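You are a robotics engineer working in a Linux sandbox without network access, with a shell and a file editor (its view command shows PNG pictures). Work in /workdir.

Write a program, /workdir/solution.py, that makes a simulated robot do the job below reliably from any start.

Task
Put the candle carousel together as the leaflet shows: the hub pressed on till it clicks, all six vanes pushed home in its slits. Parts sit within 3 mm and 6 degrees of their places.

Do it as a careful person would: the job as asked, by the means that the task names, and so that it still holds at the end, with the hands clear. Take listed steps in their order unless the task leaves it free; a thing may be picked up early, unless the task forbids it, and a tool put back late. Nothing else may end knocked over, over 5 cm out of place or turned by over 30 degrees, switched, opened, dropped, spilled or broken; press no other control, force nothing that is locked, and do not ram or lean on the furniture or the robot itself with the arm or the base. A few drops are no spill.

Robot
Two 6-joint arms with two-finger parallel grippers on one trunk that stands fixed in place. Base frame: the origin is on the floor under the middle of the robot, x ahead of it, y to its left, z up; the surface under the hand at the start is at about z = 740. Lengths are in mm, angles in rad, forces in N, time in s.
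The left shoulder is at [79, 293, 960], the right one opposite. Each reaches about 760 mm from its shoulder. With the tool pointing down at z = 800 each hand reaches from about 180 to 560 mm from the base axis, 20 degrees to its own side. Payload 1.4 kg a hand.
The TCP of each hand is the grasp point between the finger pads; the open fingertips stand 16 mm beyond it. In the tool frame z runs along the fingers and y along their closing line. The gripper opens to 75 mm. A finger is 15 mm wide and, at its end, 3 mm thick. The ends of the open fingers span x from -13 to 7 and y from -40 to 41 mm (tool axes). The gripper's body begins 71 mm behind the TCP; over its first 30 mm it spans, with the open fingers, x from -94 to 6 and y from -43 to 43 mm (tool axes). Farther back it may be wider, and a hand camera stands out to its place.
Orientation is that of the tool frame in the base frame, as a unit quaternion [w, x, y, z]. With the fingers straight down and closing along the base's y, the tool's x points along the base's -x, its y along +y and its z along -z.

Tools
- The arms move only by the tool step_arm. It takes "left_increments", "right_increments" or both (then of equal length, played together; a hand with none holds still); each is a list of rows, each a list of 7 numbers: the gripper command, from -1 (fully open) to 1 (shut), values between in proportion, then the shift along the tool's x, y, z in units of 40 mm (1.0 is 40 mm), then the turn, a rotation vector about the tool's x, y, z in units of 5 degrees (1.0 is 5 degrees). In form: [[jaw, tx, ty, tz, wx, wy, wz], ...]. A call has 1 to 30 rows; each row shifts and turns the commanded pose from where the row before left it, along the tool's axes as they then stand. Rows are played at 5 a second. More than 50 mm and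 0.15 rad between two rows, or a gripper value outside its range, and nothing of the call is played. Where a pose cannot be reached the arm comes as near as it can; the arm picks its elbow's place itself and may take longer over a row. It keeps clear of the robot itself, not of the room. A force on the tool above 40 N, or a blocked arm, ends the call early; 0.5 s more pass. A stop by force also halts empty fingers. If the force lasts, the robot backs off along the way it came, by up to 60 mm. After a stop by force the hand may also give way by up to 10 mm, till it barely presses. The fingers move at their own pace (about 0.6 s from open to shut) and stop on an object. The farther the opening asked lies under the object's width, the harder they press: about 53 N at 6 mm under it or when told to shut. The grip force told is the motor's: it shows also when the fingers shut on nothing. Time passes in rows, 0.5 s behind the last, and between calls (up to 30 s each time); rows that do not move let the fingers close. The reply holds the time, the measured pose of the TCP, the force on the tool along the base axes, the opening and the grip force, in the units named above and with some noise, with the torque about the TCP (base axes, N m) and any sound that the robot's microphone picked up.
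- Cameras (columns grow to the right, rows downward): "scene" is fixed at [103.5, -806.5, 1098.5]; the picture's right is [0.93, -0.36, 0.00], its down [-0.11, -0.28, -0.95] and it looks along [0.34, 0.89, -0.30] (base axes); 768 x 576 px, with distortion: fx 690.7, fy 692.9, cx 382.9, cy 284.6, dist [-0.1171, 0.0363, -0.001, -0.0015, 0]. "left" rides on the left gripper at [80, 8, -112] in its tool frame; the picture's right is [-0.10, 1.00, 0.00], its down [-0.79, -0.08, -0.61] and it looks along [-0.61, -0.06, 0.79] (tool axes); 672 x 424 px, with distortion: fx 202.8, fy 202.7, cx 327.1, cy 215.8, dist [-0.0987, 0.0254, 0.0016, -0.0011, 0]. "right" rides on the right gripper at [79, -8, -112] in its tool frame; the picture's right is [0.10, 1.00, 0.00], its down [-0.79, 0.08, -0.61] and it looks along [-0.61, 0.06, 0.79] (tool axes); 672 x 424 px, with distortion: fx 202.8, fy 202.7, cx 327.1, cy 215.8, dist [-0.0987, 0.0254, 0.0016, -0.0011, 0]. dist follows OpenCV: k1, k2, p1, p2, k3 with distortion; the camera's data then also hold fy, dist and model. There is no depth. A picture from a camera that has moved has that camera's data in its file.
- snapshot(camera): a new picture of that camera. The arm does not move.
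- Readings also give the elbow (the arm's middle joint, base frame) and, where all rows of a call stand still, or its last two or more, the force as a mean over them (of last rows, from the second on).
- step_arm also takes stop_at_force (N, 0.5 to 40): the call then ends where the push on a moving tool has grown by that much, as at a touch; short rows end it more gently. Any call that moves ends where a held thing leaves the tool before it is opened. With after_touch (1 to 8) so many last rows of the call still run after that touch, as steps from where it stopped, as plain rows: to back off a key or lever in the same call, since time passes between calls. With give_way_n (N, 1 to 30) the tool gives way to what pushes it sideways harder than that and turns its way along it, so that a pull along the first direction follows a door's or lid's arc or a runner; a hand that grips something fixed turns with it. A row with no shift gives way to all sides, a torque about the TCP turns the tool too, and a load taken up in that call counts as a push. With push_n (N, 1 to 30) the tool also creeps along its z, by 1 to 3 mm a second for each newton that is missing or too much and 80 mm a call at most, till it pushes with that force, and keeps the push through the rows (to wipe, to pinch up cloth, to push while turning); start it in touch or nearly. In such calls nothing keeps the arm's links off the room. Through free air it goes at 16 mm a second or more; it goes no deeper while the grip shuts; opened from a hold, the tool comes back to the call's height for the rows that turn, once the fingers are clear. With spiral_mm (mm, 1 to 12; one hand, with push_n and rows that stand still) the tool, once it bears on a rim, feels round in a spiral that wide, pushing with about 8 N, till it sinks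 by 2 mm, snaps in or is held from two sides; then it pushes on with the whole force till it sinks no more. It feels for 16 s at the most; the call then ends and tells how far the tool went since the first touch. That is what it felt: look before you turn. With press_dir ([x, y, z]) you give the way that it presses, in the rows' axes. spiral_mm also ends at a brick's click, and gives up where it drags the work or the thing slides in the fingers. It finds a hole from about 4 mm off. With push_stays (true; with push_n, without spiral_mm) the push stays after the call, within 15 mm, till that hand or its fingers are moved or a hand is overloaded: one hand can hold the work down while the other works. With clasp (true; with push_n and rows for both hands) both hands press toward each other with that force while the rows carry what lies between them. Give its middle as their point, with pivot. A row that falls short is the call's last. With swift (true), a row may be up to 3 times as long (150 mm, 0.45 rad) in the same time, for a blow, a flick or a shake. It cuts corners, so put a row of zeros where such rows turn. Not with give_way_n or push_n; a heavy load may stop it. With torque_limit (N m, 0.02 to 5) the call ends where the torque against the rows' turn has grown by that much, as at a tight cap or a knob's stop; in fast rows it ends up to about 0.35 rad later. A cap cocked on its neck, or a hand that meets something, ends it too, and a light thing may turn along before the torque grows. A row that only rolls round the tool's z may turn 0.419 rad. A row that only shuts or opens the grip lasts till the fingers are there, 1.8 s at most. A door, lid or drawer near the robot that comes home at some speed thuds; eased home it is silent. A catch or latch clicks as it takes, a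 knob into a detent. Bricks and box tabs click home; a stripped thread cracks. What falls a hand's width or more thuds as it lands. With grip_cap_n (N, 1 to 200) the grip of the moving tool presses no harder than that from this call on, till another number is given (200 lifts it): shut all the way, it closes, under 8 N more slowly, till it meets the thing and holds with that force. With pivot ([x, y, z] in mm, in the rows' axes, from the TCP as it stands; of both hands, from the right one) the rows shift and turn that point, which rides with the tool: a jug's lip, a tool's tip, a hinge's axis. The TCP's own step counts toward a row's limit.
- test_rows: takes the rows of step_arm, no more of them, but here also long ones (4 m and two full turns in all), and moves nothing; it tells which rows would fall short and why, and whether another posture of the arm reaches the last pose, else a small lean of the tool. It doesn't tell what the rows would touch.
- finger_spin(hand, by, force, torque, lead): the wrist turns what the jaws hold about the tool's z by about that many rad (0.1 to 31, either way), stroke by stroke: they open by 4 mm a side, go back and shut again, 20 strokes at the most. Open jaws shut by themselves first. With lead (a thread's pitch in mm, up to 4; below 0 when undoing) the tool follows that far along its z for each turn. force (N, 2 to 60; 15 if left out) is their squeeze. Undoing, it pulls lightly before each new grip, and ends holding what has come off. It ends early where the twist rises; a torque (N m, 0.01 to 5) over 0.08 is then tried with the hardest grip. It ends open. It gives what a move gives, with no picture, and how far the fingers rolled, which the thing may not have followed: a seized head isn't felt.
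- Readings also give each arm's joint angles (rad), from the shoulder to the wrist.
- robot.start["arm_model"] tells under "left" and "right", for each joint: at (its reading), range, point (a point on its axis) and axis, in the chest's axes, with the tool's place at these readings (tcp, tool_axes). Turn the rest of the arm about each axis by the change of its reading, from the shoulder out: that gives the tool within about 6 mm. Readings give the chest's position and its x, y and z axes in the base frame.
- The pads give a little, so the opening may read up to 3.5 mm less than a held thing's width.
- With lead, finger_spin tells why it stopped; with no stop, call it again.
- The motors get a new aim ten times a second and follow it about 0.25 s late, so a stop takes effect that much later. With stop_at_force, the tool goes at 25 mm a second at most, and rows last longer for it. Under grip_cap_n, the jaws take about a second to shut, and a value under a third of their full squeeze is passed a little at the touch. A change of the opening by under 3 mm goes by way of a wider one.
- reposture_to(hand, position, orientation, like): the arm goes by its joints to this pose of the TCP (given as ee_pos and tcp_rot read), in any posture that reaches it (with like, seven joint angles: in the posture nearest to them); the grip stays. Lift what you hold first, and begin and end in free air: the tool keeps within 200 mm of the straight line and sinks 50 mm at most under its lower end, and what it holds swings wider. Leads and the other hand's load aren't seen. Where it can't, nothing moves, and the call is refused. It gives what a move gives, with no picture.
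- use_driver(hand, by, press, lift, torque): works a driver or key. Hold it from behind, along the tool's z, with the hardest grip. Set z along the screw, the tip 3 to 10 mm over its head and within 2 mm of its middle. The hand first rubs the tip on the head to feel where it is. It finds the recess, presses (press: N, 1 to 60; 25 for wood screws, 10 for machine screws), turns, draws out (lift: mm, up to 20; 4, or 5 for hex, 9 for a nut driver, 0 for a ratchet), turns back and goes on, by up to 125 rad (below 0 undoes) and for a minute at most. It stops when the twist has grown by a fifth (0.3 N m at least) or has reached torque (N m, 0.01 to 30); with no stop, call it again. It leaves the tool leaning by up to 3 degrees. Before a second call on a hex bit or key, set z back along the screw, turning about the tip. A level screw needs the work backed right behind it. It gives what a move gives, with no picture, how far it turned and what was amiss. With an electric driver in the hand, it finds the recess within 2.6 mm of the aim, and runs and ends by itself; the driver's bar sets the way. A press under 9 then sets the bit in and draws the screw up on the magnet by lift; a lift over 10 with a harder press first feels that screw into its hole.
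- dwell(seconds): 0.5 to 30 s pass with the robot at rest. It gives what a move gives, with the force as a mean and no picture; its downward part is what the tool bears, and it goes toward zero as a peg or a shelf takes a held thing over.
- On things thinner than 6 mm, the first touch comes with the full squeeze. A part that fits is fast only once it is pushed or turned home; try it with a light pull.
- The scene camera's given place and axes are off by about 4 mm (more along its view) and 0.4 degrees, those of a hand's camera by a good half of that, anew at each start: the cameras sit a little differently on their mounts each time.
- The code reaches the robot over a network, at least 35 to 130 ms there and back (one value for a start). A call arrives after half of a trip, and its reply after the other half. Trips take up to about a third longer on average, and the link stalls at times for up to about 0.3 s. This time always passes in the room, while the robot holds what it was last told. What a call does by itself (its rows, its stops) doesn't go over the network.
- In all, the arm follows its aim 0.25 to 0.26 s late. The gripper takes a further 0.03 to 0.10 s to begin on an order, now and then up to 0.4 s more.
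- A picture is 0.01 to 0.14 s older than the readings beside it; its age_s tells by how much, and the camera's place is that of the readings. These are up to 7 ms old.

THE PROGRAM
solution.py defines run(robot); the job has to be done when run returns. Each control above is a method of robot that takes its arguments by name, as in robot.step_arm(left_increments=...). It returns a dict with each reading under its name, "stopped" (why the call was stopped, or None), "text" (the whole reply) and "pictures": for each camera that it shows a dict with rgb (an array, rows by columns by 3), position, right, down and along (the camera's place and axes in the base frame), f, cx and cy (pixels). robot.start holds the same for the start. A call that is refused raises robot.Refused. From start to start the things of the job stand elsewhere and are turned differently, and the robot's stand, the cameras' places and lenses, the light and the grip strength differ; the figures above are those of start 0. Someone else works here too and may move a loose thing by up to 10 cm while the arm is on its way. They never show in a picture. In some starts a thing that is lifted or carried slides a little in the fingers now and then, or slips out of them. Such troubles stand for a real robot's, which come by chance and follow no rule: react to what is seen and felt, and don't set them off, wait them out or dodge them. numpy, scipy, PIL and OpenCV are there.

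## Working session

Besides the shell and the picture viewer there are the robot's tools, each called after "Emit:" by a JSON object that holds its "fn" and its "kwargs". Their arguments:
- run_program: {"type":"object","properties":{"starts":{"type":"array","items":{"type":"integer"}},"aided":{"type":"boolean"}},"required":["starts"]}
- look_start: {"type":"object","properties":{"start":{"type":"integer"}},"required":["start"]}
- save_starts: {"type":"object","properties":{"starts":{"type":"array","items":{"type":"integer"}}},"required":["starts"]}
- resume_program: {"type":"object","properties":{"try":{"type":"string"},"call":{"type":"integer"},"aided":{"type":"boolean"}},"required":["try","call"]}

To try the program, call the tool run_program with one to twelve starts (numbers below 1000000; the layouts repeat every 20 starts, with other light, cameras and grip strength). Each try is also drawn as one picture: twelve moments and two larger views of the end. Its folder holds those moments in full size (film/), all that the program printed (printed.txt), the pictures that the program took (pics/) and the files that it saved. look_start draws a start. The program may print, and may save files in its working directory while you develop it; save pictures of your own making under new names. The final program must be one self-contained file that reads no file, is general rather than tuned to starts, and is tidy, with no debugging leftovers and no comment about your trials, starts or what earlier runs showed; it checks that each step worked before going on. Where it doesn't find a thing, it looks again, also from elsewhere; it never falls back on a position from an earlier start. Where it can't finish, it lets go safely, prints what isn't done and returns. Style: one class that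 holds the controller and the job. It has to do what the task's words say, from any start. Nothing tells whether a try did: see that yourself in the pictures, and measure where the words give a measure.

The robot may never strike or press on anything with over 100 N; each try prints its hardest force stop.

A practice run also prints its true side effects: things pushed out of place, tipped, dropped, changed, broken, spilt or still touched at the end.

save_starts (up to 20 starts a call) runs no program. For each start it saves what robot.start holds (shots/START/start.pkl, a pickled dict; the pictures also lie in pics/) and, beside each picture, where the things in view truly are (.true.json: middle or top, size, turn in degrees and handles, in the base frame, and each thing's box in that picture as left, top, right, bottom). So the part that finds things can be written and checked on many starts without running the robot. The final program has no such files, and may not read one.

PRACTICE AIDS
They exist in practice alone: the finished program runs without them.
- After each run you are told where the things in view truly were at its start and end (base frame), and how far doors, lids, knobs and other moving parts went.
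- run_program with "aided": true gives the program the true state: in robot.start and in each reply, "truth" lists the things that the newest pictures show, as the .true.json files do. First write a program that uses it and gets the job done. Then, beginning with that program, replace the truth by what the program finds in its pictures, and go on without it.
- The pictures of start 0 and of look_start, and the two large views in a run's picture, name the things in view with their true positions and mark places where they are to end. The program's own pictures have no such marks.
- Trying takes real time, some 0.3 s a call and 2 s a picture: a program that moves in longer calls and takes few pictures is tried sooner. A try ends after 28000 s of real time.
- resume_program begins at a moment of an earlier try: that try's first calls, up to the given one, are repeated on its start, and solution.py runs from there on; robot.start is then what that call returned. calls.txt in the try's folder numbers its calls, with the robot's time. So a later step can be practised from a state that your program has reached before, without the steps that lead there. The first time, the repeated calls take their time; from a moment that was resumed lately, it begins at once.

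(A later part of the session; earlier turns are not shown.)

```bash
cd /workdir; cat src/3_kit.py src/4_state.py
```

```text
# The kit

SIDES = ('left', 'right')
HOLDERS = ('base', 'block', 'rest')
VANES = [f'vane {k + 1}' for k in range(6)]
PARTS = ['spindle', 'arch', 'candle 1', 'candle 2', 'hub', *VANES, 'finial']
FRAMES = [*HOLDERS, *PARTS] + [side + piece for side in SIDES for piece in (' shift', ' joints', '', ' camera')]
SPAN = {name: slice(6 * i, 6 * i + 6) for i, name in enumerate(FRAMES)}
UNITS = np.repeat([1, np.pi / 180], 3)

WANDER = np.array([1.5, 1.5, 1.5, .3, .3, .3])           # the tool's error that joint offsets don't explain
SLIDING = np.array([1, 1, 1, 1.5, 1.5, 1.5])             # how a part may shift in the fingers unnoticed
STIFFNESS = np.array([300, 400, 300, 15, 17, 10]) * 1e3  # of the joints, N mm per rad
STICKING = np.array([1, 3, 2, 3.5, 3.5, 4]) / 1e3        # how far friction keeps a joint behind its command
MATCH = .55                                              # the share of its edges that shows a thing to be there

# Where each part lies in its holder.
HOMES = {'spindle': ('block', -40, 15, 6), 'arch': ('block', 0, 95, 10), 'candle 1': ('block', -60, -85, 8),
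         'candle 2': ('block', -3, -85, 8), 'hub': ('block', 50, 0, 22), 'finial': ('block', 55, -85, 14),
         **{name: ('rest', (-56.4, 51.6)[k // 3], 63.5 * (k % 3 - 1), 22) for k, name in enumerate(VANES)}}


def spins(count):
    return [rz(360 * k / count) for k in range(count)]


def part_kind(side='left', play=(.7, .7, .2, 2, 2, 0), turns=24, out=(0, 0, 1), tip=(0, 0, 0), first=None,
              entry=None, depth=0, force=12, holds=(), seats=()):
    """How a kind of part is handled.

    side: the hand for it; play: how loosely it lies in its holder; turns: in how many turns about its z it
    is the same; out: the way out of its seat; tip: the point that goes into the seat, and by what depth;
    first: a point that has to be threaded before that, and how far out the part is then (entry); force: the
    hardest push it may need; holds: (tool pose on it, width, cost); seats: (frame, its pose there).
    """
    return SimpleNamespace(side=side, play=play, turns=spins(turns), out=np.array(out), tip=np.array(tip),
                           first=np.array(first or tip), entry=entry or depth, depth=depth, force=force,
                           holds=holds, seats=seats)


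KINDS = dict(
    spindle=part_kind(
        play=(.5, .5, .2, 1.2, 1.2, 3), depth=16, force=8, seats=[('base', at(0, 0, 6))],
        holds=[(aim((0, 0, z), 0, lean), 5, (z + lean - 150) / 200)
               for z, lean in ((130, 20), (130, 30), (130, 40), (150, 20), (150, 30), (150, 45))]),
    arch=part_kind(
        play=(.7, .7, .2, 1.5, .5, .7), turns=2, first=(0, 0, 127), entry=45, depth=12, force=14,
        seats=[('base', at(0, 0, 10))],
        holds=[(aim((x, 0, 72), 90, lean), 16, abs(lean - 50) / 100) for x in (-50, 50) for lean in (40, 50, 60)]),
    candle=part_kind(
        depth=14, seats=[('base', at(0, y, 22)) for y in (-64.5, 64.5)],
        holds=[(aim((0, 0, 46), 0, lean), 14, lean / 100) for lean in (15, 25, 35, 45, 55)]),
    hub=part_kind(
        play=(2, 2, .2, .2, .2, 3), turns=6, depth=16, force=30, seats=[('spindle', at(0, 0, 160))],
        holds=[(aim((0, 0, 16), 30, lean) @ at(0, 0, -5), 48, lean / 40) for lean in (10, 15, 20, 25, 30, 40)]),
    vane=part_kind(
        side='right', play=(1.5, 2, .1, .2, .2, 2.5), turns=1, out=(1, 0, 0), tip=(-40, 0, 0), depth=15,
        seats=[('hub', slit(k) @ at(24.7, 0, 0)) for k in range(6)],
        holds=[(rx(roll) @ aim((19, 0, 0), 180, lean) @ at(0, 0, -10), 32, abs(lean) / 60 + abs(roll) / 15)
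               for lean in (-10, 0, 10, 20) for roll in (0, 6, 12)]),
    finial=part_kind(
        depth=8, seats=[('hub', at(0, 0, 16))],
        holds=[(aim((0, 0, 18), 0, lean) @ at(0, 0, -10), 16.5, lean / 100) for lean in (15, 25, 35)]))


def kind_of(name):
    return KINDS[name.split()[0]]


class Trouble(Exception):
    """A step has not worked."""


class Carousel:
    """The controller and the job."""

    def __init__(self, robot):
        self.robot, self.now, self.rng = robot, dict(robot.start), np.random.default_rng(0)
        self.forms = {name: shape(pieces) for name, pieces in {**kit_shapes(), **robot_shapes()}.items()}
        self.room = [SimpleNamespace(form=shape(pieces, 100), T=np.eye(4), frame=name)
                     for name, pieces in room_shapes().items()]
        self.tree, self.mean, self.cov = {}, np.zeros(6 * len(FRAMES)), np.zeros((6 * len(FRAMES),) * 2)
        self.arms, self.seats, self.clicks = {}, {}, 0
        for side in SIDES:
            self.add_arm(side)
        for name, (holder, *point) in HOMES.items():
            self.hang(name, holder, at(*point), kind_of(name).play)

    def add_arm(self, side):
        """An arm truly stands at its readings plus unknown joint offsets, shifted so as to be right mid-table."""
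        links = arm_links(self.now['arm_model'][side], np.array([0, 0, 960.]))
        self.arms[side] = SimpleNamespace(links=links, q=links.rest, command=links.rest, jaw=-1., adrift=False,
                                          way=np.zeros(6), sag=np.zeros(6), stick=STICKING.copy())
        self.hang(side + ' shift', None, np.eye(4), (4, 4, 4, 0, 0, 0))
        self.hang(side + ' joints', side + ' shift', None, np.zeros(6))
        self.hang(side, side + ' joints', np.eye(4), WANDER)
        self.hang(side + ' camera', side, inv(links.tool) @ camera_pose(self.now['pictures'][side]),
                  (2, 2, 2, .25, .25, .25))
        _, points, axes = forward(links, links.rest)
        effect = np.zeros((len(self.mean), 6))
        effect[SPAN[side + ' joints']] = np.eye(6)
        effect[SPAN[side + ' shift']][:3] = -np.cross(axes, links.tool[:3, 3] - [0, 0, 80] - points).T
        self.cov += effect * np.radians([.7, 1, 1.2, 4, 3, 2]) ** 2 @ effect.T

    # The tree of frames and its filter

    def hang(self, name, parent, local, spread):
        """Makes a frame the child of another, with a fresh uncertainty."""
        self.tree[name] = parent, local
        self.mean[SPAN[name]] = self.cov[SPAN[name]] = self.cov[:, SPAN[name]] = 0
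        self.doubt(name, spread)

    def doubt(self, name, spread):
        self.cov[SPAN[name], SPAN[name]] += np.diag((UNITS * spread) ** 2)

    def belief(self):
        return dict(self.tree), self.mean.copy(), self.cov.copy()

    def revert(self, belief):
        self.tree, self.mean, self.cov = dict(belief[0]), belief[1].copy(), belief[2].copy()

    def lineage(self, name):
        """A frame and those it rides on; a holder that is not yet found ends the list without a None."""
        return [name] + self.lineage(self.tree[name][0]) if name in self.tree else [name]

    def known(self):
        return [name for name in [*HOLDERS, *PARTS] if self.lineage(name)[-1] is None]

    def riders(self, frame):
        return [name for name in self.known() if frame in self.lineage(name)]

    def error(self, name):
        x = self.mean[SPAN[name]]
        return pose(x[:3], turn(x[3:]))

    def chain(self, name):
        """A frame's pose, and the twist that each number of the state gives it."""
        if name is None:
            return np.eye(4), np.zeros((6, len(self.mean)))
        (parent, local), span = self.tree[name], SPAN[name]
        T, twists = self.chain(parent)
        if local is None:
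            arm = self.arms[name.split()[0]]
            tool, points, axes = forward(arm.links, arm.q + self.mean[span])
            twists[:, span] = np.c_[np.cross(apply(T, points), axes), axes].T
            return T @ tool, twists
        axes, T = (T @ local)[:3, :3].T, T @ local @ self.error(name)
        twists[:, span] = np.block([[axes, 0 * axes], [np.cross(T[:3, 3], axes), axes]]).T
        return T, twists

    def where(self, name, frame=None):
        return inv(self.chain(frame)[0]) @ self.chain(name)[0]

    def limbs(self, side, q, opening):
        """The bodies of an arm at given readings."""
        flange, points, axes = forward(self.arms[side].links, q + self.mean[SPAN[side + ' joints']])
        shift = self.error(side + ' shift')
        tool = shift @ flange @ self.error(side)
        placed = dict(finger=tool @ at(0, opening / 2, 0), thumb=tool @ at(0, -opening / 2, 0), palm=tool, lens=tool)
        for i, name in ((3, 'wrist'), (2, 'forearm'), (1, 'upper')):
            along = unit(points[i + 1] - points[i])
            placed[name] = shift @ pose(points[i], np.c_[np.cross(axes[i], along), axes[i], along])
        return [SimpleNamespace(form=self.forms[name], T=T, frame=side if i < 2 else side + ' arm')
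                for i, (name, T) in enumerate(placed.items())]

    def body(self, name, T):
        return SimpleNamespace(form=self.forms[name.split()[0]], T=T, frame=name)

    def bodies(self):
        arms = [limb for side in SIDES for limb in self.limbs(side, self.arms[side].q, self.now[side + '_opening'])]
        return [self.body(name, self.where(name)) for name in self.known()] + self.room + arms

    def read_joints(self, side, q):
        """Takes new readings; what was learnt of the tool's small error fades as it moves away."""
        arm, span = self.arms[side], SPAN[side]
        distance, angle = apart(forward(arm.links, arm.q)[0], forward(arm.links, q)[0])
        keep = np.exp(-(distance + 2.5 * angle) / 400)
        self.mean[span] *= keep
        self.cov[span] *= keep
        self.cov[:, span] *= keep
        self.doubt(side, WANDER * np.sqrt(1 - keep ** 2))
        arm.q = q

    # Seeing

    def snap(self, side):
        pic, arm = self.robot.snapshot(camera=side)['pictures'][side], self.arms[side]
        q = inverse(arm.links, camera_pose(pic) @ inv(self.tree[side + ' camera'][1]), arm.q)
        self.read_joints(side, arm.q if q is None else q)
        return self.prepare(pic, side)

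    @staticmethod
    def prepare(pic, side):
        image = cv2.GaussianBlur(pic['rgb'].astype(np.float32), (0, 0), .6)
        return {**pic, 'camera': side + ' camera', 'image': image, 'shares': classify(image)}

    def image_motion(self, pic, frames, X):
        """How points that ride on frames move in a picture with each number of the state."""
        camera, own = self.chain(pic['camera'])
        Q = apply(inv(camera), X)
        slope = np.stack([project(pic, Q + 1e-3 * e) - project(pic, Q) for e in np.eye(3)], -1) @ camera[:3, :3].T * 1e3
        slope = np.concatenate([slope, np.cross(X[:, None], slope)], -1)
        motion = np.zeros((len(X), 2, len(self.mean)))
        for name in set(frames):
            motion[frames == name] = slope[frames == name] @ (self.chain(name)[1] - own)
        return motion

    def edges(self, pic, names):
        bodies = self.bodies()
        edge = outline(pic, self.where(pic['camera']), bodies, [i for i, b in enumerate(bodies) if b.frame in names])
        edge.motion = self.image_motion(pic, edge.frame, edge.X)
        edge.slope = np.einsum('nk,nks->ns', edge.normal, edge.motion)
        edge.doubt = np.sqrt(np.abs(((edge.slope @ self.cov) * edge.slope).sum(1)))
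        return edge

    def fit(self, pic, names):
        """Corrects the state by the named frames' edges. Tells for each how many points show and how they match."""
        prior, edge, identity = self.mean.copy(), self.edges(pic, names), np.eye(len(self.mean))
        if len(edge.X) >= 10 and np.percentile(edge.doubt, 85) > 2.5:
            values, vectors = np.linalg.eigh(self.cov)
            root = vectors * np.sqrt(values.clip(0))
            moves = edge.motion.reshape(-1, len(prior)) @ root
            modes = root @ np.linalg.eigh(moves.T @ moves)[1][:, -7:]
            self.mean += modes @ coarse_match(pic['shares'], edge, edge.motion @ modes, self.rng)
            edge = self.edges(pic, names)
        for last, scales in enumerate(((1, .8, .6, .5, .4), (.35, .25, .15, 0))):
            edge = self.edges(pic, names) if last else edge
            if len(edge.X) < 10:
                self.mean = prior
                return {}
            gates, start = np.minimum(1.3 * edge.doubt, 3), self.mean.copy()
            offsets, weights = steps_across(pic['image'], edge, np.ceil(2.5 * max(1, scales[0] * gates.max())))
            _, which, counts = np.unique(edge.frame, return_inverse=True, return_counts=True)
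            for scale in scales:
                gate, shift = np.maximum(scale * gates, .7), edge.slope @ (self.mean - start)
                odds = weights * np.exp(-.5 * ((offsets - shift[:, None]) / gate[:, None]) ** 2)
                seen = (odds * offsets).sum(1) / (odds.sum(1) + 1e-12)
                match = odds.sum(1) / (odds.sum(1) + .05)
                weighted = edge.slope.T * (match / (2 * gate ** 2 * (1 + counts[which] / 100)))
                after = np.linalg.solve(identity + self.cov @ weighted @ edge.slope, self.cov)
                self.mean = prior + after @ weighted @ (seen + edge.slope @ (start - prior))
        self.cov = (after + after.T) / 2
        telling = edge.sides[:, 0] != edge.sides[:, 1]
        return {name: ((telling & (edge.frame == name)).sum(), match[telling & (edge.frame == name)].mean())
                for name in set(edge.frame[telling])}

    @staticmethod
    def quality(matches):
        counts, scores = np.array([*matches.values(), (20, 0)]).T
        return counts @ scores / counts.sum()

    def study(self, pic):
        """Learns from a picture. Tells which things show where they are believed to be, and which should but don't."""
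        before = self.belief()
        matches = self.fit(pic, self.known())
        if self.quality(matches) < MATCH:
            self.revert(before)
            self.doubt(pic['camera'].split()[0], 6 * WANDER)
            wider, again = self.belief(), self.fit(pic, self.known())
            before, matches = (wider, again) if self.quality(again) > MATCH else (before, None)
        if matches is None:
            self.revert(before)
            matches = self.fit(pic, self.known())
        lost = {name for name, (count, score) in matches.items() if count >= 20 and score < MATCH}
        if lost:
            self.revert(before)
            matches = self.fit(pic, set(self.known()) - lost)
        return {name for name, (count, score) in matches.items() if count >= 12 and score >= MATCH}, lost

    def look(self, side, *needed):
        """Looks with a hand's camera. A needed thing that has shifted is sought close by."""
        pic = self.snap(side)
        seen, lost = self.study(pic)
        for name in needed:
            if name in lost:
                before = self.belief()
                self.doubt(name, (12, 12, 0, 0, 0, 8) if name in HOLDERS else (4, 4, 4, 6, 6, 6))
                if self.fit(pic, self.riders(name)).get(name, (0, 0))[1] < MATCH:
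                    self.revert(before)
                    raise Trouble(f'the {name} is not where it was')
                seen.add(name)
        return seen

    def find(self, pic, name):
        """Searches a whole picture for a holder with all that it carries."""
        before, best = self.belief(), (MATCH, None)
        self.hang(name, None, at(0, 0, TABLE_TOP), np.zeros(6))
        group, eye = [self.body(rider, self.where(rider)) for rider in self.riders(name)], np.array([0, 0, 9000.])
        size = np.abs(group[0].form.skin).max(0) + 14
        rays = unit(np.c_[self.rng.uniform(-size, size, (6000, 3))[:, :2], np.full(6000, TABLE_TOP)] - eye)
        hit = cast(group, eye, rays)
        materials = np.where(hit.body < 0, TABLE, hit.material)
        probes = eye + rays * np.minimum(hit.depth, (TABLE_TOP - eye[2]) / rays[:, 2])[:, None]
        some = np.concatenate([np.flatnonzero(materials == m)[:int(1.5 * (materials == m).sum() ** .5)]
                               for m in set(materials)])
        x, y, heading = scan(pic, self.where(pic['camera']), pic['shares'], probes[some], materials[some], self.rng)[0]
        for flip in (0, 90, 180, 270):
            self.revert(before)
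            self.hang(name, None, at(x, y, TABLE_TOP) @ rz(heading + flip), (100, 100, 0, 0, 0, 30))
            corners = apply(self.where(name), box(-60, 60, -60, 60, 20, 20))
            pins = self.image_motion(pic, np.array([name] * 8), corners).reshape(16, -1)
            self.cov -= self.cov @ pins.T @ np.linalg.solve(pins @ self.cov @ pins.T + 150 * np.eye(16), pins @ self.cov)
            best = max(best, (self.quality(self.fit(pic, self.riders(name))), self.belief()), key=lambda b: b[0])
        self.revert(best[1] or before)
        return best[1] is not None
```

```bash
cd /workdir; cat src/5_move.py src/6_job.py
```

```text
    # Moving

    def send(self, side, commands, rest):
        """Commands an arm through joint postures, then lets it stand for some rows."""
        arm, rows = self.arms[side], []
        T = forward(arm.links, arm.command)[0]
        for q in commands:
            distance, angle = apart(T, forward(arm.links, q)[0])
            for posture in np.linspace(arm.command, q, 2 + int(max(distance / 40, angle / 7)))[1:]:
                U = forward(arm.links, posture)[0]
                step, T = inv(T) @ U, U
                rows.append(np.r_[arm.jaw, step[:3, 3] / 40, np.degrees(rotvec(step[:3, :3])) / 5].tolist())
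            arm.command = q
        rows += [[arm.jaw, 0, 0, 0, 0, 0, 0]] * rest
        for i in range(0, len(rows), 30):
            reply = self.robot.step_arm(**{side + '_increments': rows[i:i + 30]})
            self.now.update(reply)
            self.clicks += 'click' in reply['text']
            q = np.array(reply[side + '_joint angles'])[JOINTS]
            tool, points, axes = forward(arm.links, q)
            q += np.linalg.pinv(np.cross(axes, tool[:3, 3] - points).T) @ (reply[side + '_ee_pos'] - tool[:3, 3])
            self.read_joints(side, q)
            if reply['stopped'] or 'out of reach' in reply['text']:
                arm.command, arm.adrift = q, True
                raise Trouble(f'the {side} arm was stopped: {reply["stopped"] or "out of reach"}')

    def drive(self, side, path, load=None):
        """Leads an arm along postures, aiming past each by what friction and weight keep it short.

        A move through free air (no load) teaches those amounts. A load is a further bend of the joints.
        """
        arm = self.arms[side]
        last, whole = path[-1] - (path[-2] if len(path) > 1 else arm.q), path[-1] - arm.q
        asked = (np.abs(whole) > 4e-4) & (last != 0)
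        way = np.where(asked, np.sign(last), arm.way)
        turned, arm.way = (way != arm.way) & (np.abs(whole) < .03), way
        self.send(side, [q + arm.sag + way * arm.stick + (0 if load is None else load) for q in path], 1)
        if load is not None:
            return
        for _ in range(3):
            if np.abs(path[-1] - arm.q).max() > .015:
                self.send(side, [], 3)
        short = np.clip(path[-1] - arm.q, -.01, .01) * asked
        arm.sag += np.where(turned, .4, .8) * short
        arm.stick = np.clip(arm.stick + .4 * turned * way * short, 0, .008)

    def posture(self, side, T, seed=None):
        """The readings at which the tool truly stands at a pose, or None."""
        links, offsets = self.arms[side].links, self.mean[SPAN[side + ' joints']]
        flange = inv(self.error(side + ' shift')) @ T @ inv(self.error(side))
        q = inverse(links, flange, links.rest if seed is None else seed + offsets)
        return None if q is None else q - offsets

    def leeway(self, side, q):
        links = self.arms[side].links
        return -1 if q is None else min(slack(links, q), slack(links, q + self.mean[SPAN[side + ' joints']]))

    def glide(self, side, T, pace=8, load=None):
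        """Moves the tool along a straight line, by the pace in each row."""
        start, path = self.where(side), [self.arms[side].q]
        distance, angle = apart(start, T)
        for share in np.linspace(0, 1, 2 + int(max(distance / pace, angle / 3)))[1:]:
            path.append(self.posture(side, between(start, T, share), path[-1]))
            if self.leeway(side, path[-1]) < min(0, self.leeway(side, path[0]) - .03):
                raise Trouble(f'the {side} hand cannot reach that far')
        self.drive(side, path[1:], load)

    def steer(self, side, T, point=(0, 0, 0), within=.4, pace=8):
        """Brings the tool to a pose, till a point in its frame is close to where it should be."""
        for _ in range(5):
            self.glide(side, T, pace)
            if length(apply(self.where(side), point) - apply(T, point)) < within:
                return

    def bend(self, side, force, point):
        """How far the joints yield when the arm pushes with a force at a point."""
        _, points, axes = forward(self.arms[side].links, self.arms[side].q + self.mean[SPAN[side + ' joints']])
        return np.cross(axes, point - apply(self.error(side + ' shift'), points)) @ force / STIFFNESS

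    def set_opening(self, side, opening, rest=0):
        self.arms[side].jaw = float(np.clip(1 - opening / 37.5, -1, 1))
        if rest:
            self.send(side, [], rest)

    def held(self, side):
        return next((name for name in PARTS if self.tree[name][0] == side), None)

    def obstacles(self, side, *but):
        return [body for body in self.bodies() if body.frame not in (side, side + ' arm', self.held(side), *but)]

    def clearance(self, side, q, opening, obstacles, loaded=False, limit=25):
        """How near an arm, and what it carries, comes to the obstacles at a posture."""
        own = self.limbs(side, q, opening)[:-1]
        if loaded and self.held(side):
            own.append(self.body(self.held(side), own[2].T @ self.where(self.held(side), side)))
        for obstacle in obstacles:
            for body in own:
                limit = gap(obstacle, body, limit)
        return limit

    def route(self, side, goal):
        """The postures by which an arm gets to a goal and keeps clear, raised at either end if need be."""
        arm, obstacles = self.arms[side], self.obstacles(side)
        opening = max(self.now[side + '_opening'], 37.5 * (1 - arm.jaw))
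        ends = [(forward(arm.links, q)[0], self.clearance(side, q, opening, obstacles, True)) for q in (arm.q, goal)]

        def margin(path, floor):
            least = 0
            for q in path:
                T = forward(arm.links, q)[0]
                wanted = min(22, *(room - 2 + .15 * apart(T, end)[0] for end, room in ends))
                least = min(least, self.clearance(side, q, opening, obstacles, True) - wanted)
                if least <= floor:
                    break
            return least

        def ways_out(q):
            back = inverse(arm.links, forward(arm.links, q)[0] @ at(0, 0, -60), q)
            starts = [q, back] if self.leeway(side, back) > 0 else [q]
            ways = [(up + .1 * i, [start, start - up * np.eye(6)[1]]) for i, start in enumerate(starts)
                    for up in (0, .12, .25, .45)]
            return [(cost, way) for cost, way in ways
                    if margin(np.linspace(q, way[0], 3), -5) + margin(np.linspace(*way, 6), -5) > -5]

        firsts, lasts = ways_out(arm.q), ways_out(goal)
        pairs = [(a + b, first, last[::-1]) for a, first in firsts for b, last in lasts]
        options = [first + middle + last for middle in ([], [self.parking(side)])
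                   for _, first, last in sorted(pairs, key=lambda pair: pair[0])]
        best = -10, None
        for vias in options:
            path = [arm.q]
            for q in [*vias, goal]:
                distance, angle = apart(forward(arm.links, path[-1])[0], forward(arm.links, q)[0])
                rows = int(np.ceil(max(distance / 22, angle / 4.5, np.abs(q - path[-1]).max() / .08) - 1e-6))
                shares = np.linspace(0, 1, rows + 2 if rows else 1)[1:, None]
                path += list(path[-1] + (q - path[-1]) * shares ** 2 * (3 - 2 * shares))
            least = margin(path[1:], best[0])
            if least > best[0]:
                best = least, path
            if least == 0:
                break
        return best[1]

    def travel(self, side, goal):
        """Takes an arm to a posture by a free way."""
        arm = self.arms[side]
        if self.leeway(side, goal) < 0:
            raise Trouble(f'the {side} hand cannot reach its place')
        path = self.route(side, goal)
        if path is None:
            raise Trouble(f'the {side} hand has no free way')
        if arm.adrift:
            arm.command, arm.sag, arm.way, arm.adrift = arm.q, np.zeros(6), np.zeros(6), False
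        if len(path) > 1:
            self.drive(side, path[1:])
        if self.held(side):
            self.doubt(self.held(side), SLIDING)

    def parking(self, side):
        return self.posture(side, aim((270, 340 if side == 'left' else -340, 1030), 0, 15))

    def park(self, side):
        if np.abs(self.parking(side) - self.arms[side].q).max() > .1:
            self.travel(side, self.parking(side))

    # Choosing

    def best_pose(self, side, options, opening, obstacles):
        """Of (cost, tool poses, result), the merit and result of that which leaves most room at its poses."""
        rated = []
        for cost, poses, result in options:
            postures = [self.posture(side, poses[0])]
            if self.leeway(side, postures[0]) > .04:
                postures += [self.posture(side, T, postures[0]) for T in poses[1:]]
                leeway = min(self.leeway(side, q) for q in postures)
                if leeway > .04:
                    rated.append((min(leeway, .25) / .25 - cost - .08 * length(postures[0][4:] - [np.pi / 2, 0]),
                                  postures, result))
        best = -np.inf, None
        for merit, postures, result in sorted(rated, key=lambda r: -r[0]):
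            if merit > best[0]:
                room = min(self.clearance(side, q, opening, obstacles, limit=16) for q in postures)
                if room > 0 and merit + (room - 16) / 8 > best[0]:
                    best = merit + (room - 16) / 8, result
        return best

    def free_seats(self, name):
        taken = [(parent, local[:3, 3]) for parent, local in self.seats.values()]
        return [(parent, local) for parent, local in kind_of(name).seats
                if not any(parent == other and length(local[:3, 3] - point) < 1 for other, point in taken)]

    def choose_seat(self, name, hold, opening):
        """The merit of the best seat for a part on which the tool has a given hold, and that seat."""
        kind, options = kind_of(name), []
        for parent, local in self.free_seats(name):
            for spin in kind.turns:
                home = self.where(parent) @ local @ spin
                poses = [home @ hold, home @ pose(kind.out * (kind.entry + 22)) @ hold, home @ hold @ at(0, 0, -40)]
                options.append((0, poses, (parent, local @ spin)))
        other = SIDES[kind.side == 'left']
        return self.best_pose(kind.side, options, opening, self.obstacles(kind.side, name, other, other + ' arm'))

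    def choose_grasp(self, name):
        """The tool's pose on a part that suits both its picking and its placing, and the part's width there."""
        kind, part, best = kind_of(name), self.where(name), (-np.inf, None)
        other = SIDES[kind.side == 'left']
        obstacles = self.obstacles(kind.side, name, other, other + ' arm')
        for hold, width, cost in sorted(kind.holds, key=lambda h: h[2]):
            if 2 - cost > best[0]:
                options = [(cost, [part @ G, part @ G @ at(0, 0, -50), at(0, 0, 30) @ part @ G], G)
                           for G in (spin @ hold for spin in kind.turns)]
                merit, grasp = self.best_pose(kind.side, options, width + 20, obstacles)
                if merit + 1 > best[0]:
                    merit += self.choose_seat(name, hold, width + 12)[0]
                    best = max(best, (merit, (grasp, width)), key=lambda b: b[0])
        if best[1] is None:
            raise Trouble(f'there is no way to take the {name} to its place')
        return best[1]

    def post_watcher(self, side, point, worker_poses):
        """Sets a free hand where its camera sees a point from another side than the working hand's does."""
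        worker = SIDES[side == 'left']
        limbs = [limb for T in worker_poses for limb in self.limbs(worker, self.posture(worker, T, self.arms[worker].q), 60)]
        obstacles, mount = self.obstacles(side) + limbs, self.tree[side + ' camera'][1][:3, 3]
        taken, options = unit(point - self.where(worker + ' camera')[:3, 3]), []
        for heading in range(-120, 121, 15):
            for lean in (20, 35, 50, 65):
                for aside, ahead in ((0, 85), (0, 120), (0, 200), (-120, 30), (120, 30), (-130, 80), (130, 80)):
                    T = aim(point, heading, lean) @ at(-45, aside, -ahead)
                    eye = apply(T, mount)
                    way = unit(point - eye)
                    hidden = cast(limbs[:3], eye, unit(point + box(-8, 8, -8, 8, -8, 8) - eye)).depth < length(point - eye)
                    options.append((length(point - eye) / 100 + 2 * abs(way @ taken) + 2 * hidden.mean() - way[2], T))
        for _, T in sorted(options, key=lambda option: option[0]):
            q = self.posture(side, T)
            if self.leeway(side, q) > .08 and self.clearance(side, q, 75, obstacles, limit=26) > 25:
                self.set_opening(side, 75)
                return self.travel(side, q)

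    # The steps of the job

    def survey(self):
        """Finds the three holders from above, from further places if one doesn't show."""
        for name in HOLDERS:
            self.tree.pop(name, None)
        for x, y, heading in ((350, 210, -15), (380, 130, -25), (380, 300, 5), (300, 250, 20)):
            for side, sign, names in (('left', 1, ('block', 'base')), ('right', -1, ('rest', 'base'))):
                self.travel(side, self.posture(side, aim((x, sign * y, 1020), sign * heading, 18)))
                pic = self.snap(side)
                for name in names:
                    if name not in self.tree:
                        self.find(pic, name)
                self.study(pic)
            if all(name in self.tree for name in HOLDERS):
                return
        raise Trouble('not all of the kit can be found')

    def pick(self, name):
        kind = kind_of(name)
        side, holder = kind.side, self.tree[name][0]
        self.park(SIDES[side == 'left'])
        grasp, width = self.choose_grasp(name)
        self.set_opening(side, width + 20)
        self.travel(side, self.posture(side, self.where(name) @ grasp @ at(0, 0, -50)))
        for back, within in ((22, 2), (0, .6)):
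            self.look(side, holder, name)
            self.steer(side, self.where(name) @ grasp @ at(0, 0, -back), within=within, pace=6)
        self.look(side, holder, name)
        if apart(self.where(side), self.where(name) @ grasp)[0] > .8:
            self.steer(side, self.where(name) @ grasp, within=.6)
        self.set_opening(side, width + 4, 1)
        self.set_opening(side, 0, 3)
        if not width - 4.5 < self.now[side + '_opening'] < width + 2:
            raise Trouble(f'the fingers have not closed on the {name}')
        local = self.where(name, side)
        self.hang(name, side, at(0, -apply(local, grasp[:3, 3])[1], 0) @ local, (.7, .7, .7, 1.5, 1.5, 1.5))
        self.glide(side, at(0, 0, 18) @ self.where(side), 3, load=0)
        self.glide(side, at(0, 0, 14) @ self.where(side))
        self.look(side, name)

    def track(self, name, seat, out):
        """The tool's pose when the part that it holds is so far out of its seat."""
        kind, home = kind_of(name), self.where(seat[0]) @ seat[1]
        if name == 'arch':
            lean = apply(self.where('spindle'), [0, 0, 176]) - home[:3, 3]
            home = at(*lean[:2] * np.clip((out - 20) / 20, 0, 1), 0) @ home
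        return home @ pose(kind.out * out) @ self.where(kind.side, name)

    def standing_out(self, name, seat):
        kind = kind_of(name)
        return (apply(inv(seat[1]) @ self.where(name, seat[0]), kind.tip) - kind.tip) @ kind.out

    def push(self, name, seat):
        """Feeds the held part into its seat, pressing harder while it stalls, but lightly on the rim."""
        kind, force = kind_of(name), 0
        out = self.standing_out(name, seat)
        for _ in range(60):
            way = -(self.where(seat[0]) @ seat[1])[:3, :3] @ kind.out
            self.glide(kind.side, self.track(name, seat, max(out - 2, -1.5)),
                       load=self.bend(kind.side, force * way, apply(self.where(name), kind.tip)))
            before, out = out, self.standing_out(name, seat)
            if before - out > 2.5:
                force = max(force - 2, 0)
            elif before - out < .6:
                if force >= (kind.force if out < kind.depth - 3 else 6):
                    break
                force += max(2, force / 4)
        for share in (.5, 0):
            self.glide(kind.side, self.track(name, seat, out),
                       load=self.bend(kind.side, share * force * way, apply(self.where(name), kind.tip)))
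        self.doubt(name, SLIDING)

    def place(self, name):
        kind = kind_of(name)
        side, watcher, width = kind.side, SIDES[kind.side == 'left'], self.now[kind.side + '_opening']
        seat = self.choose_seat(name, self.where(side, name), width + 12)[1]
        if seat is None:
            raise Trouble(f'the {name} cannot be brought to its place')
        self.travel(side, self.posture(side, self.track(name, seat, kind.entry + 22)))
        self.look(side, seat[0], name)
        mouth = apply(self.where(seat[0]) @ seat[1], kind.first + kind.out * kind.entry)
        self.post_watcher(watcher, mouth, [self.where(side), self.track(name, seat, 0)])
        for _ in range(4):
            for out, within in ((kind.entry + 10, 1.5), (kind.entry + 3.5, .4)):
                self.look(watcher, seat[0], name)
                self.steer(side, self.track(name, seat, out), apply(self.where(name, side), kind.first), within, 4)
                self.look(side, seat[0], name)
            self.look(watcher, seat[0], name)
            self.steer(side, self.track(name, seat, kind.entry + 2), apply(self.where(name, side), kind.first))
            self.push(name, seat)
            self.look(side, name)
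            self.look(watcher, name)
            if self.standing_out(name, seat) < 2:
                break
            self.glide(side, self.track(name, seat, kind.entry + 8), 3, load=0)
        else:
            raise Trouble(f'the {name} does not go in')
        self.hang(name, seat[0], self.where(name, seat[0]), (.5, .5, .5, 1.5, 1.5, 1.5))
        self.seats[name] = seat
        self.set_opening(side, width + 14, 3)
        self.glide(side, self.where(side) @ at(0, 0, -40), 6)
        self.look(side, name)
        self.look(watcher, name)

    def assemble(self, name):
        self.pick(name)
        self.place(name)

    def prepare_job(self):
        for side in SIDES:
            self.fit(self.prepare(self.now['pictures'][side], side), [side])
        self.survey()
```

```bash
cd /workdir; cat dev/build.py dev/hooks.py dev/watchdog.py dev/mock.py dev/show.py dev/sub.py dev/mont.py; ls runs/005_start0 | head -50; ls v; ls dev/*.py; ls /tmp/*.py 2>/dev/null
```

```text
import glob,sys,os
# build.py [script.py]  -> solution.py ; with a script: dev build with hooks
src=''.join(open(f).read() for f in sorted(glob.glob('/workdir/src/*.py')))
open('/workdir/dev/sol.py','w').write(src)
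if len(sys.argv)>1:
    if sys.argv[1]=='lib': sys.exit()
    src+=open('/workdir/dev/watchdog.py').read()+open('/workdir/dev/hooks.py').read()
    for a in sys.argv[1:]: src+='\n'+(open(a).read() if os.path.exists(a) else a)+'\n'
open('/workdir/solution.py','w').write(src)


import pickle, time, base64, zlib, traceback, os
np.set_printoptions(precision=1, suppress=True, linewidth=220)
HALF = dict(base=18, spindle=88, arch=74, finial=19, candle=32, vane=0, hub=12, block=11, rest=10)
STATE = None; LIMIT = 1500; OVER = True
def short(n): return n[:2] + (n[-1] if ' ' in n else '')
def six(T): return np.r_[T[:3, 3], np.degrees(rotvec(T[:3, :3]))]
class Wrap:
    def __init__(s, robot, dev): s.r, s.d, s.start, s.Refused = robot, dev, robot.start, getattr(robot, 'Refused', Exception)
    def step_arm(s, **k):
        s.d.calls += 1; r = s.r.step_arm(**k)
        notes = [l for l in r['text'].split('\n') if l.split(':')[0] not in r or 'sound' in l or 'click' in l]
        if notes or r['stopped']: s.d.say('   NOTE', r['stopped'] or '', notes)
        return r
    def snapshot(s, **k):
        s.d.calls += 1; r = s.r.snapshot(**k); s.d.truth = r.get('truth') or []; return r
class Dev(Carousel):
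    KEEP = ('tree', 'mean', 'cov', 'arms', 'seats', 'clicks', 'calls')
    def __init__(s, robot):
        s.calls = 0; s.truth = []; s.t0 = time.time(); s.logf = open('log.txt', 'w'); s.rec = []; s.pushing = None
        w = Wrap(robot, s)
        if STATE:
            st = pickle.loads(zlib.decompress(base64.b64decode(STATE))); now = dict(robot.start); w.start = st.pop('start')
            super().__init__(w); s.__dict__.update(st); s.now.update({k: v for k, v in now.items() if k != 'pictures'})
            s.now.update(st['now'])
        else: super().__init__(w)
        s.start0 = {k: v for k, v in w.start.items() if k != 'pictures'}
        s.start0['pictures'] = {c: {k: v for k, v in p.items() if k != 'rgb'} for c, p in w.start['pictures'].items()}
    def say(s, *a): print(f"[{s.calls} t{s.now['time_s']:.0f}]", *a, file=s.logf, flush=True)
    def state(s): return {k: v for k, v in s.__dict__.items() if k not in ('robot', 'forms', 'room', 'logf', 'rec', 't0', 'start0', 'truth', 'now', 'rng')}
    def check(s, tag):
        st = s.state(); st['start'] = s.start0; st['now'] = {k: v for k, v in s.now.items() if k not in ('pictures', 'truth')}
        pickle.dump(st, open(f'ck_{s.calls:04d}_{tag.replace(" ", "")}.pkl', 'wb')); s.say('=====', tag, f'real {time.time() - s.t0:.0f}')
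    def pick(s, name): s.check('pick ' + name); return super().pick(name)
    def place(s, name): s.check('place ' + name); s.pushing = name; return super().place(name)
    def push(s, name, seat, *a):
        s.check('push ' + name); s.ps = (name, seat); s.trace = []
        try: return super().push(name, seat, *a)
        finally: s.ps = None; s.say('  push', ' '.join(s.trace))
    def bend(s, side, force, point): s.lastF = length(force); return super().bend(side, force, point)
    def drive(s, side, path, load=None):
        a = s.arms[side]; q0 = a.q
        try: return super().drive(side, path, load)
        finally:
            s.rec.append(dict(side=side, q0=q0, path=np.array(path), q=a.q, cmd=a.command, load=load, sag=a.sag.copy(), stick=a.stick.copy(), way=a.way, F=s.now[side + '_contact_force'], call=s.calls))
            if getattr(s, 'ps', None):
                n, seat = s.ps; k = kind_of(n); rel = inv(seat[1]) @ s.where(n, seat[0]); d = apply(rel, k.tip) - k.tip; o = d @ k.out
                s.trace.append(f"{o:.1f}/{length(d - o * k.out):.1f}@{s.lastF:.0f}({length(np.array(s.now[side + '_contact_force'])):.0f})")
    def steer(s, side, T, point=(0, 0, 0), *a, **k):
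        c = s.calls; super().steer(side, T, point, *a, **k)
        s.say('  steer', s.calls - c, apply(s.where(side), point) - apply(T, point), f'{apart(s.where(side), T)[1]:.1f}deg')
    def travel(s, side, goal):
        super().travel(side, goal); T = s.where(side); z = T[:3, 2]
        s.say('  travel', side, T[:3, 3], f'head {bearing(z):.0f} lean {np.degrees(np.arccos(-z[2])):.0f} leeway {s.leeway(side, goal):.2f}')
    def fit(s, pic, names):
        m = super().fit(pic, names); s.match = m; s.first = getattr(s, 'first', None) or m; return m
    def find(s, pic, name, *a):
        r = super().find(pic, name, *a); s.say('  find', name, r, six(s.where(name)) if r else ''); return r
    def study(s, pic):
        s.first = None; before = s.belief(); r = super().study(pic)
        txt = ' '.join(f"{short(n)}:{k}/{v * 100:.0f}" for n, (k, v) in sorted(s.first.items()) if k >= 12)
        s.say('  look', pic['camera'][0], txt, 'LOST ' + ','.join(map(short, r[1])) if r[1] else '', s.rel())
        pickle.dump(dict(pic={k: v for k, v in pic.items() if k not in ('rgb', 'image', 'shares')}, before=before, after=s.belief(), arms=s.arms, truth=s.truth,
                         now={k: v for k, v in s.now.items() if k not in ('pictures', 'truth', 'text')}), open(f'lk_{s.calls:04d}.pkl', 'wb'))
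        return r
    def rel(s):
        n = s.held('left') or s.held('right') or s.pushing
        if not n or n not in s.known() or 'base' not in s.tree: return ''
        k = n.split()[0]; est = apply(s.where(n, 'base'), [0, 0, HALF[k]]); out = f'| {short(n)} {est}'
        B = [t for t in s.truth if t['name'].endswith('base')]; P = [t for t in s.truth if t['name'].endswith(k)]
        if B and P:
            B = inv(at(*B[0]['centre']) @ rz(B[0]['yaw']) @ at(0, 0, -18))
            if (B @ s.where('base'))[0, 0] < 0: B = rz(180) @ B
            t = min(P, key=lambda t: length(apply(B, t['centre']) - est)); out += f" true{apply(B, t['centre']) - est} tilt{t['tilt']}"
        return out
def run(robot):
    off = _watchdog(LIMIT); c = None
    try: c = Dev(robot); script(c)
    except BaseException as e:
        print(traceback.format_exc()[-700:] if not isinstance(e, Trouble) else f'TROUBLE {e}')
        if c: c.say('EXC', repr(e))
    finally:
        off()
        if c: c.check('end'); pickle.dump(c.rec, open('rec.pkl', 'wb')); print('calls', c.calls, 'sim', c.now['time_s'], 'real', round(time.time() - c.t0))

def _watchdog(seconds):
    import signal, threading, os, sys
    def bell(*_): raise KeyboardInterrupt('watchdog')
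    try: signal.signal(signal.SIGALRM, bell); signal.alarm(seconds)
    except Exception as e: print('no alarm', e)
    def kill(): print('watchdog kill', flush=True); os._exit(3)
    t = threading.Timer(seconds + 60, kill); t.daemon = True; t.start()
    def off():
        t.cancel()
        try: signal.alarm(0)
        except Exception: pass
    return off
# kinematic mock: plans and motions only
import sys,pickle,time,traceback; sys.path.insert(0,'/workdir/dev')
from sol import *; from truthlib import truth,start
np.set_printoptions(precision=0,suppress=True,linewidth=190)
HALF=dict(base=18,block=11,rest=10)
class M(Carousel):
    def __init__(s,i):
        class R: pass
        R.start=start(i); super().__init__(R); s.D=truth(i); s.t=0; s.out=[]; s.low=99
    def send(s,side,commands,rest):
        a=s.arms[side]; s.t+=.2*(len(commands)+rest)+.6
        if len(commands): a.command=commands[-1]; s.read_joints(side,a.command-a.way*a.stick)
        h=s.held(side); w=getattr(s,'w',0)
        s.now[side+'_opening']=max(37.5*(1-a.jaw),w-1 if a.jaw==1 else 0)
    def choose_grasp(s,name):
        r=super().choose_grasp(name); s.w=r[1]; return r
    def best_pose(s,*a,**k):
        r=super().best_pose(*a,**k); s.merit=r[0]; return r
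    def snap(s,side): return None
    def study(s,pic): return set(s.known()),set()
    def fit(s,*a): return {}
    def prepare(s,*a): return None
    def find(s,pic,n,*a):
        t=s.D[n][0]; s.hang(n,None,at(*t['centre'])@rz(t['yaw'])@at(0,0,-HALF[n]),np.zeros(6)); return True
    def push(s,name,seat,*a): s.glide(kind_of(name).side,s.track(name,seat,0)); s.note(kind_of(name).side,f'm{s.merit:.1f}'); return True
    def note(s,side,x=''):
        z=s.where(side)[:3,2]; s.out.append(f'{side[0]}{bearing(z):.0f}/{np.degrees(np.arccos(-z[2])):.0f}{x}')
    def pick(s,n): s.out.append('|'+n[:2]); super().pick(n); s.note(kind_of(n).side)
    def post_watcher(s,side,point,*a):
        super().post_watcher(side,point,*a); s.note(side,f'd{length(s.where(side+" camera")[:3,3]-point):.0f}')
if __name__=='__main__':
  for i in eval(sys.argv[1]):
    t=time.time(); m=M(i)
    try:
        m.prepare_job()
        for n in (eval(sys.argv[2]) if len(sys.argv)>2 else PARTS): m.assemble(n)
    except Trouble as e: m.out.append('TROUBLE '+str(e))
    print(i,f'{time.time()-t:.0f}s sim{m.t:.0f}',' '.join(m.out),flush=True)
import cv2,numpy as np
def overlay(c,pic,names=None,sc=2,crop=None):
    e=c.edges(pic,names or c.known()); im=pic['rgb'][...,::-1]; crop=crop or [0,0,im.shape[1],im.shape[0]]
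    im=cv2.resize(np.ascontiguousarray(im[crop[1]:crop[3],crop[0]:crop[2]]),None,fx=sc,fy=sc,interpolation=cv2.INTER_CUBIC)
    for p in (e.uv-crop[:2]+.5)*sc-.5: cv2.circle(im,(int(p[0]*16),int(p[1]*16)),14,(0,255,0),-1,cv2.LINE_AA,4)
    return im
import pickle,sys,glob
sys.path.insert(0,'/workdir/dev')
def load(run,call,when='after'):
    import sol
    st=pickle.load(open(sorted(glob.glob(run+'/ck_*.pkl'))[0],'rb'))
    class R: start=st['start']
    c=load.c=getattr(load,'c',None) or sol.Carousel(R)
    d=pickle.load(open(f'{run}/lk_{call:04d}.pkl','rb')); c.revert(d[when]); c.arms=d['arms']; c.now.update(d['now']); side=d['pic']['camera'].split()[0]
    k=sorted(glob.glob(run+"/lk_*.pkl")).index(f"{run}/lk_{call:04d}.pkl"); f=sorted([x for x in glob.glob(run+"/pics/*.png") if "/000_" not in x],key=lambda x:int(x.split("/")[-1].split("_")[0]))[k:]
    pic=c.prepare({**d['pic'],'rgb':cv2.imread(f[0])[...,::-1].copy()},side); c.truth=d['truth']
    return c,pic
def ck(f):
    import sol
    st=pickle.load(open(f,'rb'))
    class R: start=st.pop('start')
    c=sol.Carousel(R); now=st.pop('now'); c.__dict__.update(st); c.now.update(now); return c
if __name__=='__main__':
    # show.py run scale cols raw(0/1/2) call[:name[:w:h]]...
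    from sol import *
    run,sc,cols,raw=sys.argv[1],float(sys.argv[2]),int(sys.argv[3]),int(sys.argv[4]); ims=[]
    for a in sys.argv[5:]:
        a=a.split(':'); c,pic=load(run,int(a[0])); crop=None
        if len(a)>1:
            n=a[1].replace('_',' '); w,h=map(int,a[2:4]) if len(a)>2 else (200,150)
            p=project(pic,apply(c.where(n,pic['camera']),c.forms[n.split()[0]].centre if n not in SIDES else [0,0,0])).astype(int)
            x,y=np.clip(p[0]-w//2,0,672-w),np.clip(p[1]-h//2,0,424-h); crop=[x,y,x+w,y+h]
        for names in [[c.known()+list(SIDES)],[['base_']],[['base_'],c.known()+list(SIDES)]][raw]:
            im=overlay(c,pic,names,sc,crop); cv2.putText(im,a[0],(3,14),0,.5,(0,255,255),1); ims.append(im)
    H=max(i.shape[0] for i in ims);W=max(i.shape[1] for i in ims); ims=[np.pad(i,((0,H-i.shape[0]),(0,W-i.shape[1]),(0,0))) for i in ims]
    while len(ims)%cols: ims.append(0*ims[0])
    cv2.imwrite('/workdir/v/m.png',np.vstack([np.hstack(ims[i:i+cols]) for i in range(0,len(ims),cols)]))
import glob
def sub(old,new,count=1):
    hits=[f for f in sorted(glob.glob('/workdir/src/*.py'))+['/workdir/dev/hooks.py'] if __import__('os').path.exists(f) and old in open(f).read()]
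    assert len(hits)==1,(hits,old[:80])
    s=open(hits[0]).read(); assert count==0 or s.count(old)==count,(s.count(old),old[:80])
    open(hits[0],'w').write(s.replace(old,new))
def method(name,text):
    """replace a whole method (or top-level def) by new text"""
    import re
    for f in sorted(glob.glob('/workdir/src/*.py')):
        s=open(f).read(); m=re.search(r'^( *)def '+name+r'\(',s,re.M)
        if m:
            ind=len(m.group(1)); e=re.compile(r'^ {0,%d}[^ \n)]'%ind,re.M).search(s,s.index('\n',m.start()))
            end=e.start() if e else len(s)
            open(f,'w').write(s[:m.start()]+(text.strip('\n')+('\n\n' if ind else '\n\n\n') if text.strip() else '')+s[end:]); return
    raise KeyError(name)
import sys,cv2,numpy as np
# usage: mont.py out cols scale files...
out,cols,sc=sys.argv[1],int(sys.argv[2]),float(sys.argv[3]); fs=sys.argv[4:]
ims=[]
for f in fs:
    crop=None
    if ':' in f: f,c=f.split(':'); crop=[int(v) for v in c.split(',')]
    im=cv2.imread(f)
    if crop: im=im[crop[1]:crop[3],crop[0]:crop[2]]
    im=cv2.resize(im,None,fx=sc,fy=sc,interpolation=cv2.INTER_CUBIC if sc>1 else cv2.INTER_AREA)
    cv2.putText(im,f.split('/')[-1][:-4],(4,14),0,.45,(0,255,255),1); ims.append(im)
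H=max(i.shape[0] for i in ims);W=max(i.shape[1] for i in ims)
ims=[np.pad(i,((0,H-i.shape[0]),(0,W-i.shape[1]),(0,0))) for i in ims]
while len(ims)%cols: ims.append(np.zeros_like(ims[0]))
cv2.imwrite(out,np.vstack([np.hstack(ims[i:i+cols]) for i in range(0,len(ims),cols)]))
calls.txt
ck_0004_pickspindle.pkl
ck_0018_placespindle.pkl
ck_0037_pushspindle.pkl
ck_0062_pickarch.pkl
ck_0081_placearch.pkl
ck_0109_pusharch.pkl
ck_0147_pickhub.pkl
ck_0148_end.pkl
film
film.png
lk_0002.pkl
lk_0004.pkl
lk_0007.pkl
lk_0009.pkl
lk_0013.pkl
lk_0018.pkl
lk_0020.pkl
lk_0022.pkl
lk_0024.pkl
lk_0025.pkl
lk_0031.pkl
lk_0032.pkl
lk_0057.pkl
lk_0058.pkl
lk_0061.pkl
lk_0062.pkl
lk_0067.pkl
lk_0069.pkl
lk_0071.pkl
lk_0081.pkl
lk_0083.pkl
lk_0085.pkl
lk_0096.pkl
lk_0097.pkl
lk_0103.pkl
lk_0104.pkl
lk_0142.pkl
lk_0143.pkl
lk_0146.pkl
lk_0147.pkl
log.txt
pics
printed.txt
rec.pkl
solution.py
all.png
leaf.png
m.png
out.txt
parts.png
vanes.png
dev/ba.py
dev/build.py
dev/cal2.py
dev/calib.py
dev/e1.py
dev/e2.py
dev/e3.py
dev/err2.py
dev/errmodel.py
dev/fingers.py
dev/geo.py
dev/hooks.py
dev/kin0.py
dev/mock.py
dev/mont.py
dev/ortho.py
dev/reach.py
dev/show.py
dev/show1.py
dev/show2.py
dev/sol.py
dev/stiff.py
dev/sub.py
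dev/t1.py
dev/truthlib.py
dev/watchdog.py
dev/x2.py
dev/xlib.py
/tmp/c1.py
/tmp/s.py
/tmp/t2.py
/tmp/t3.py
```

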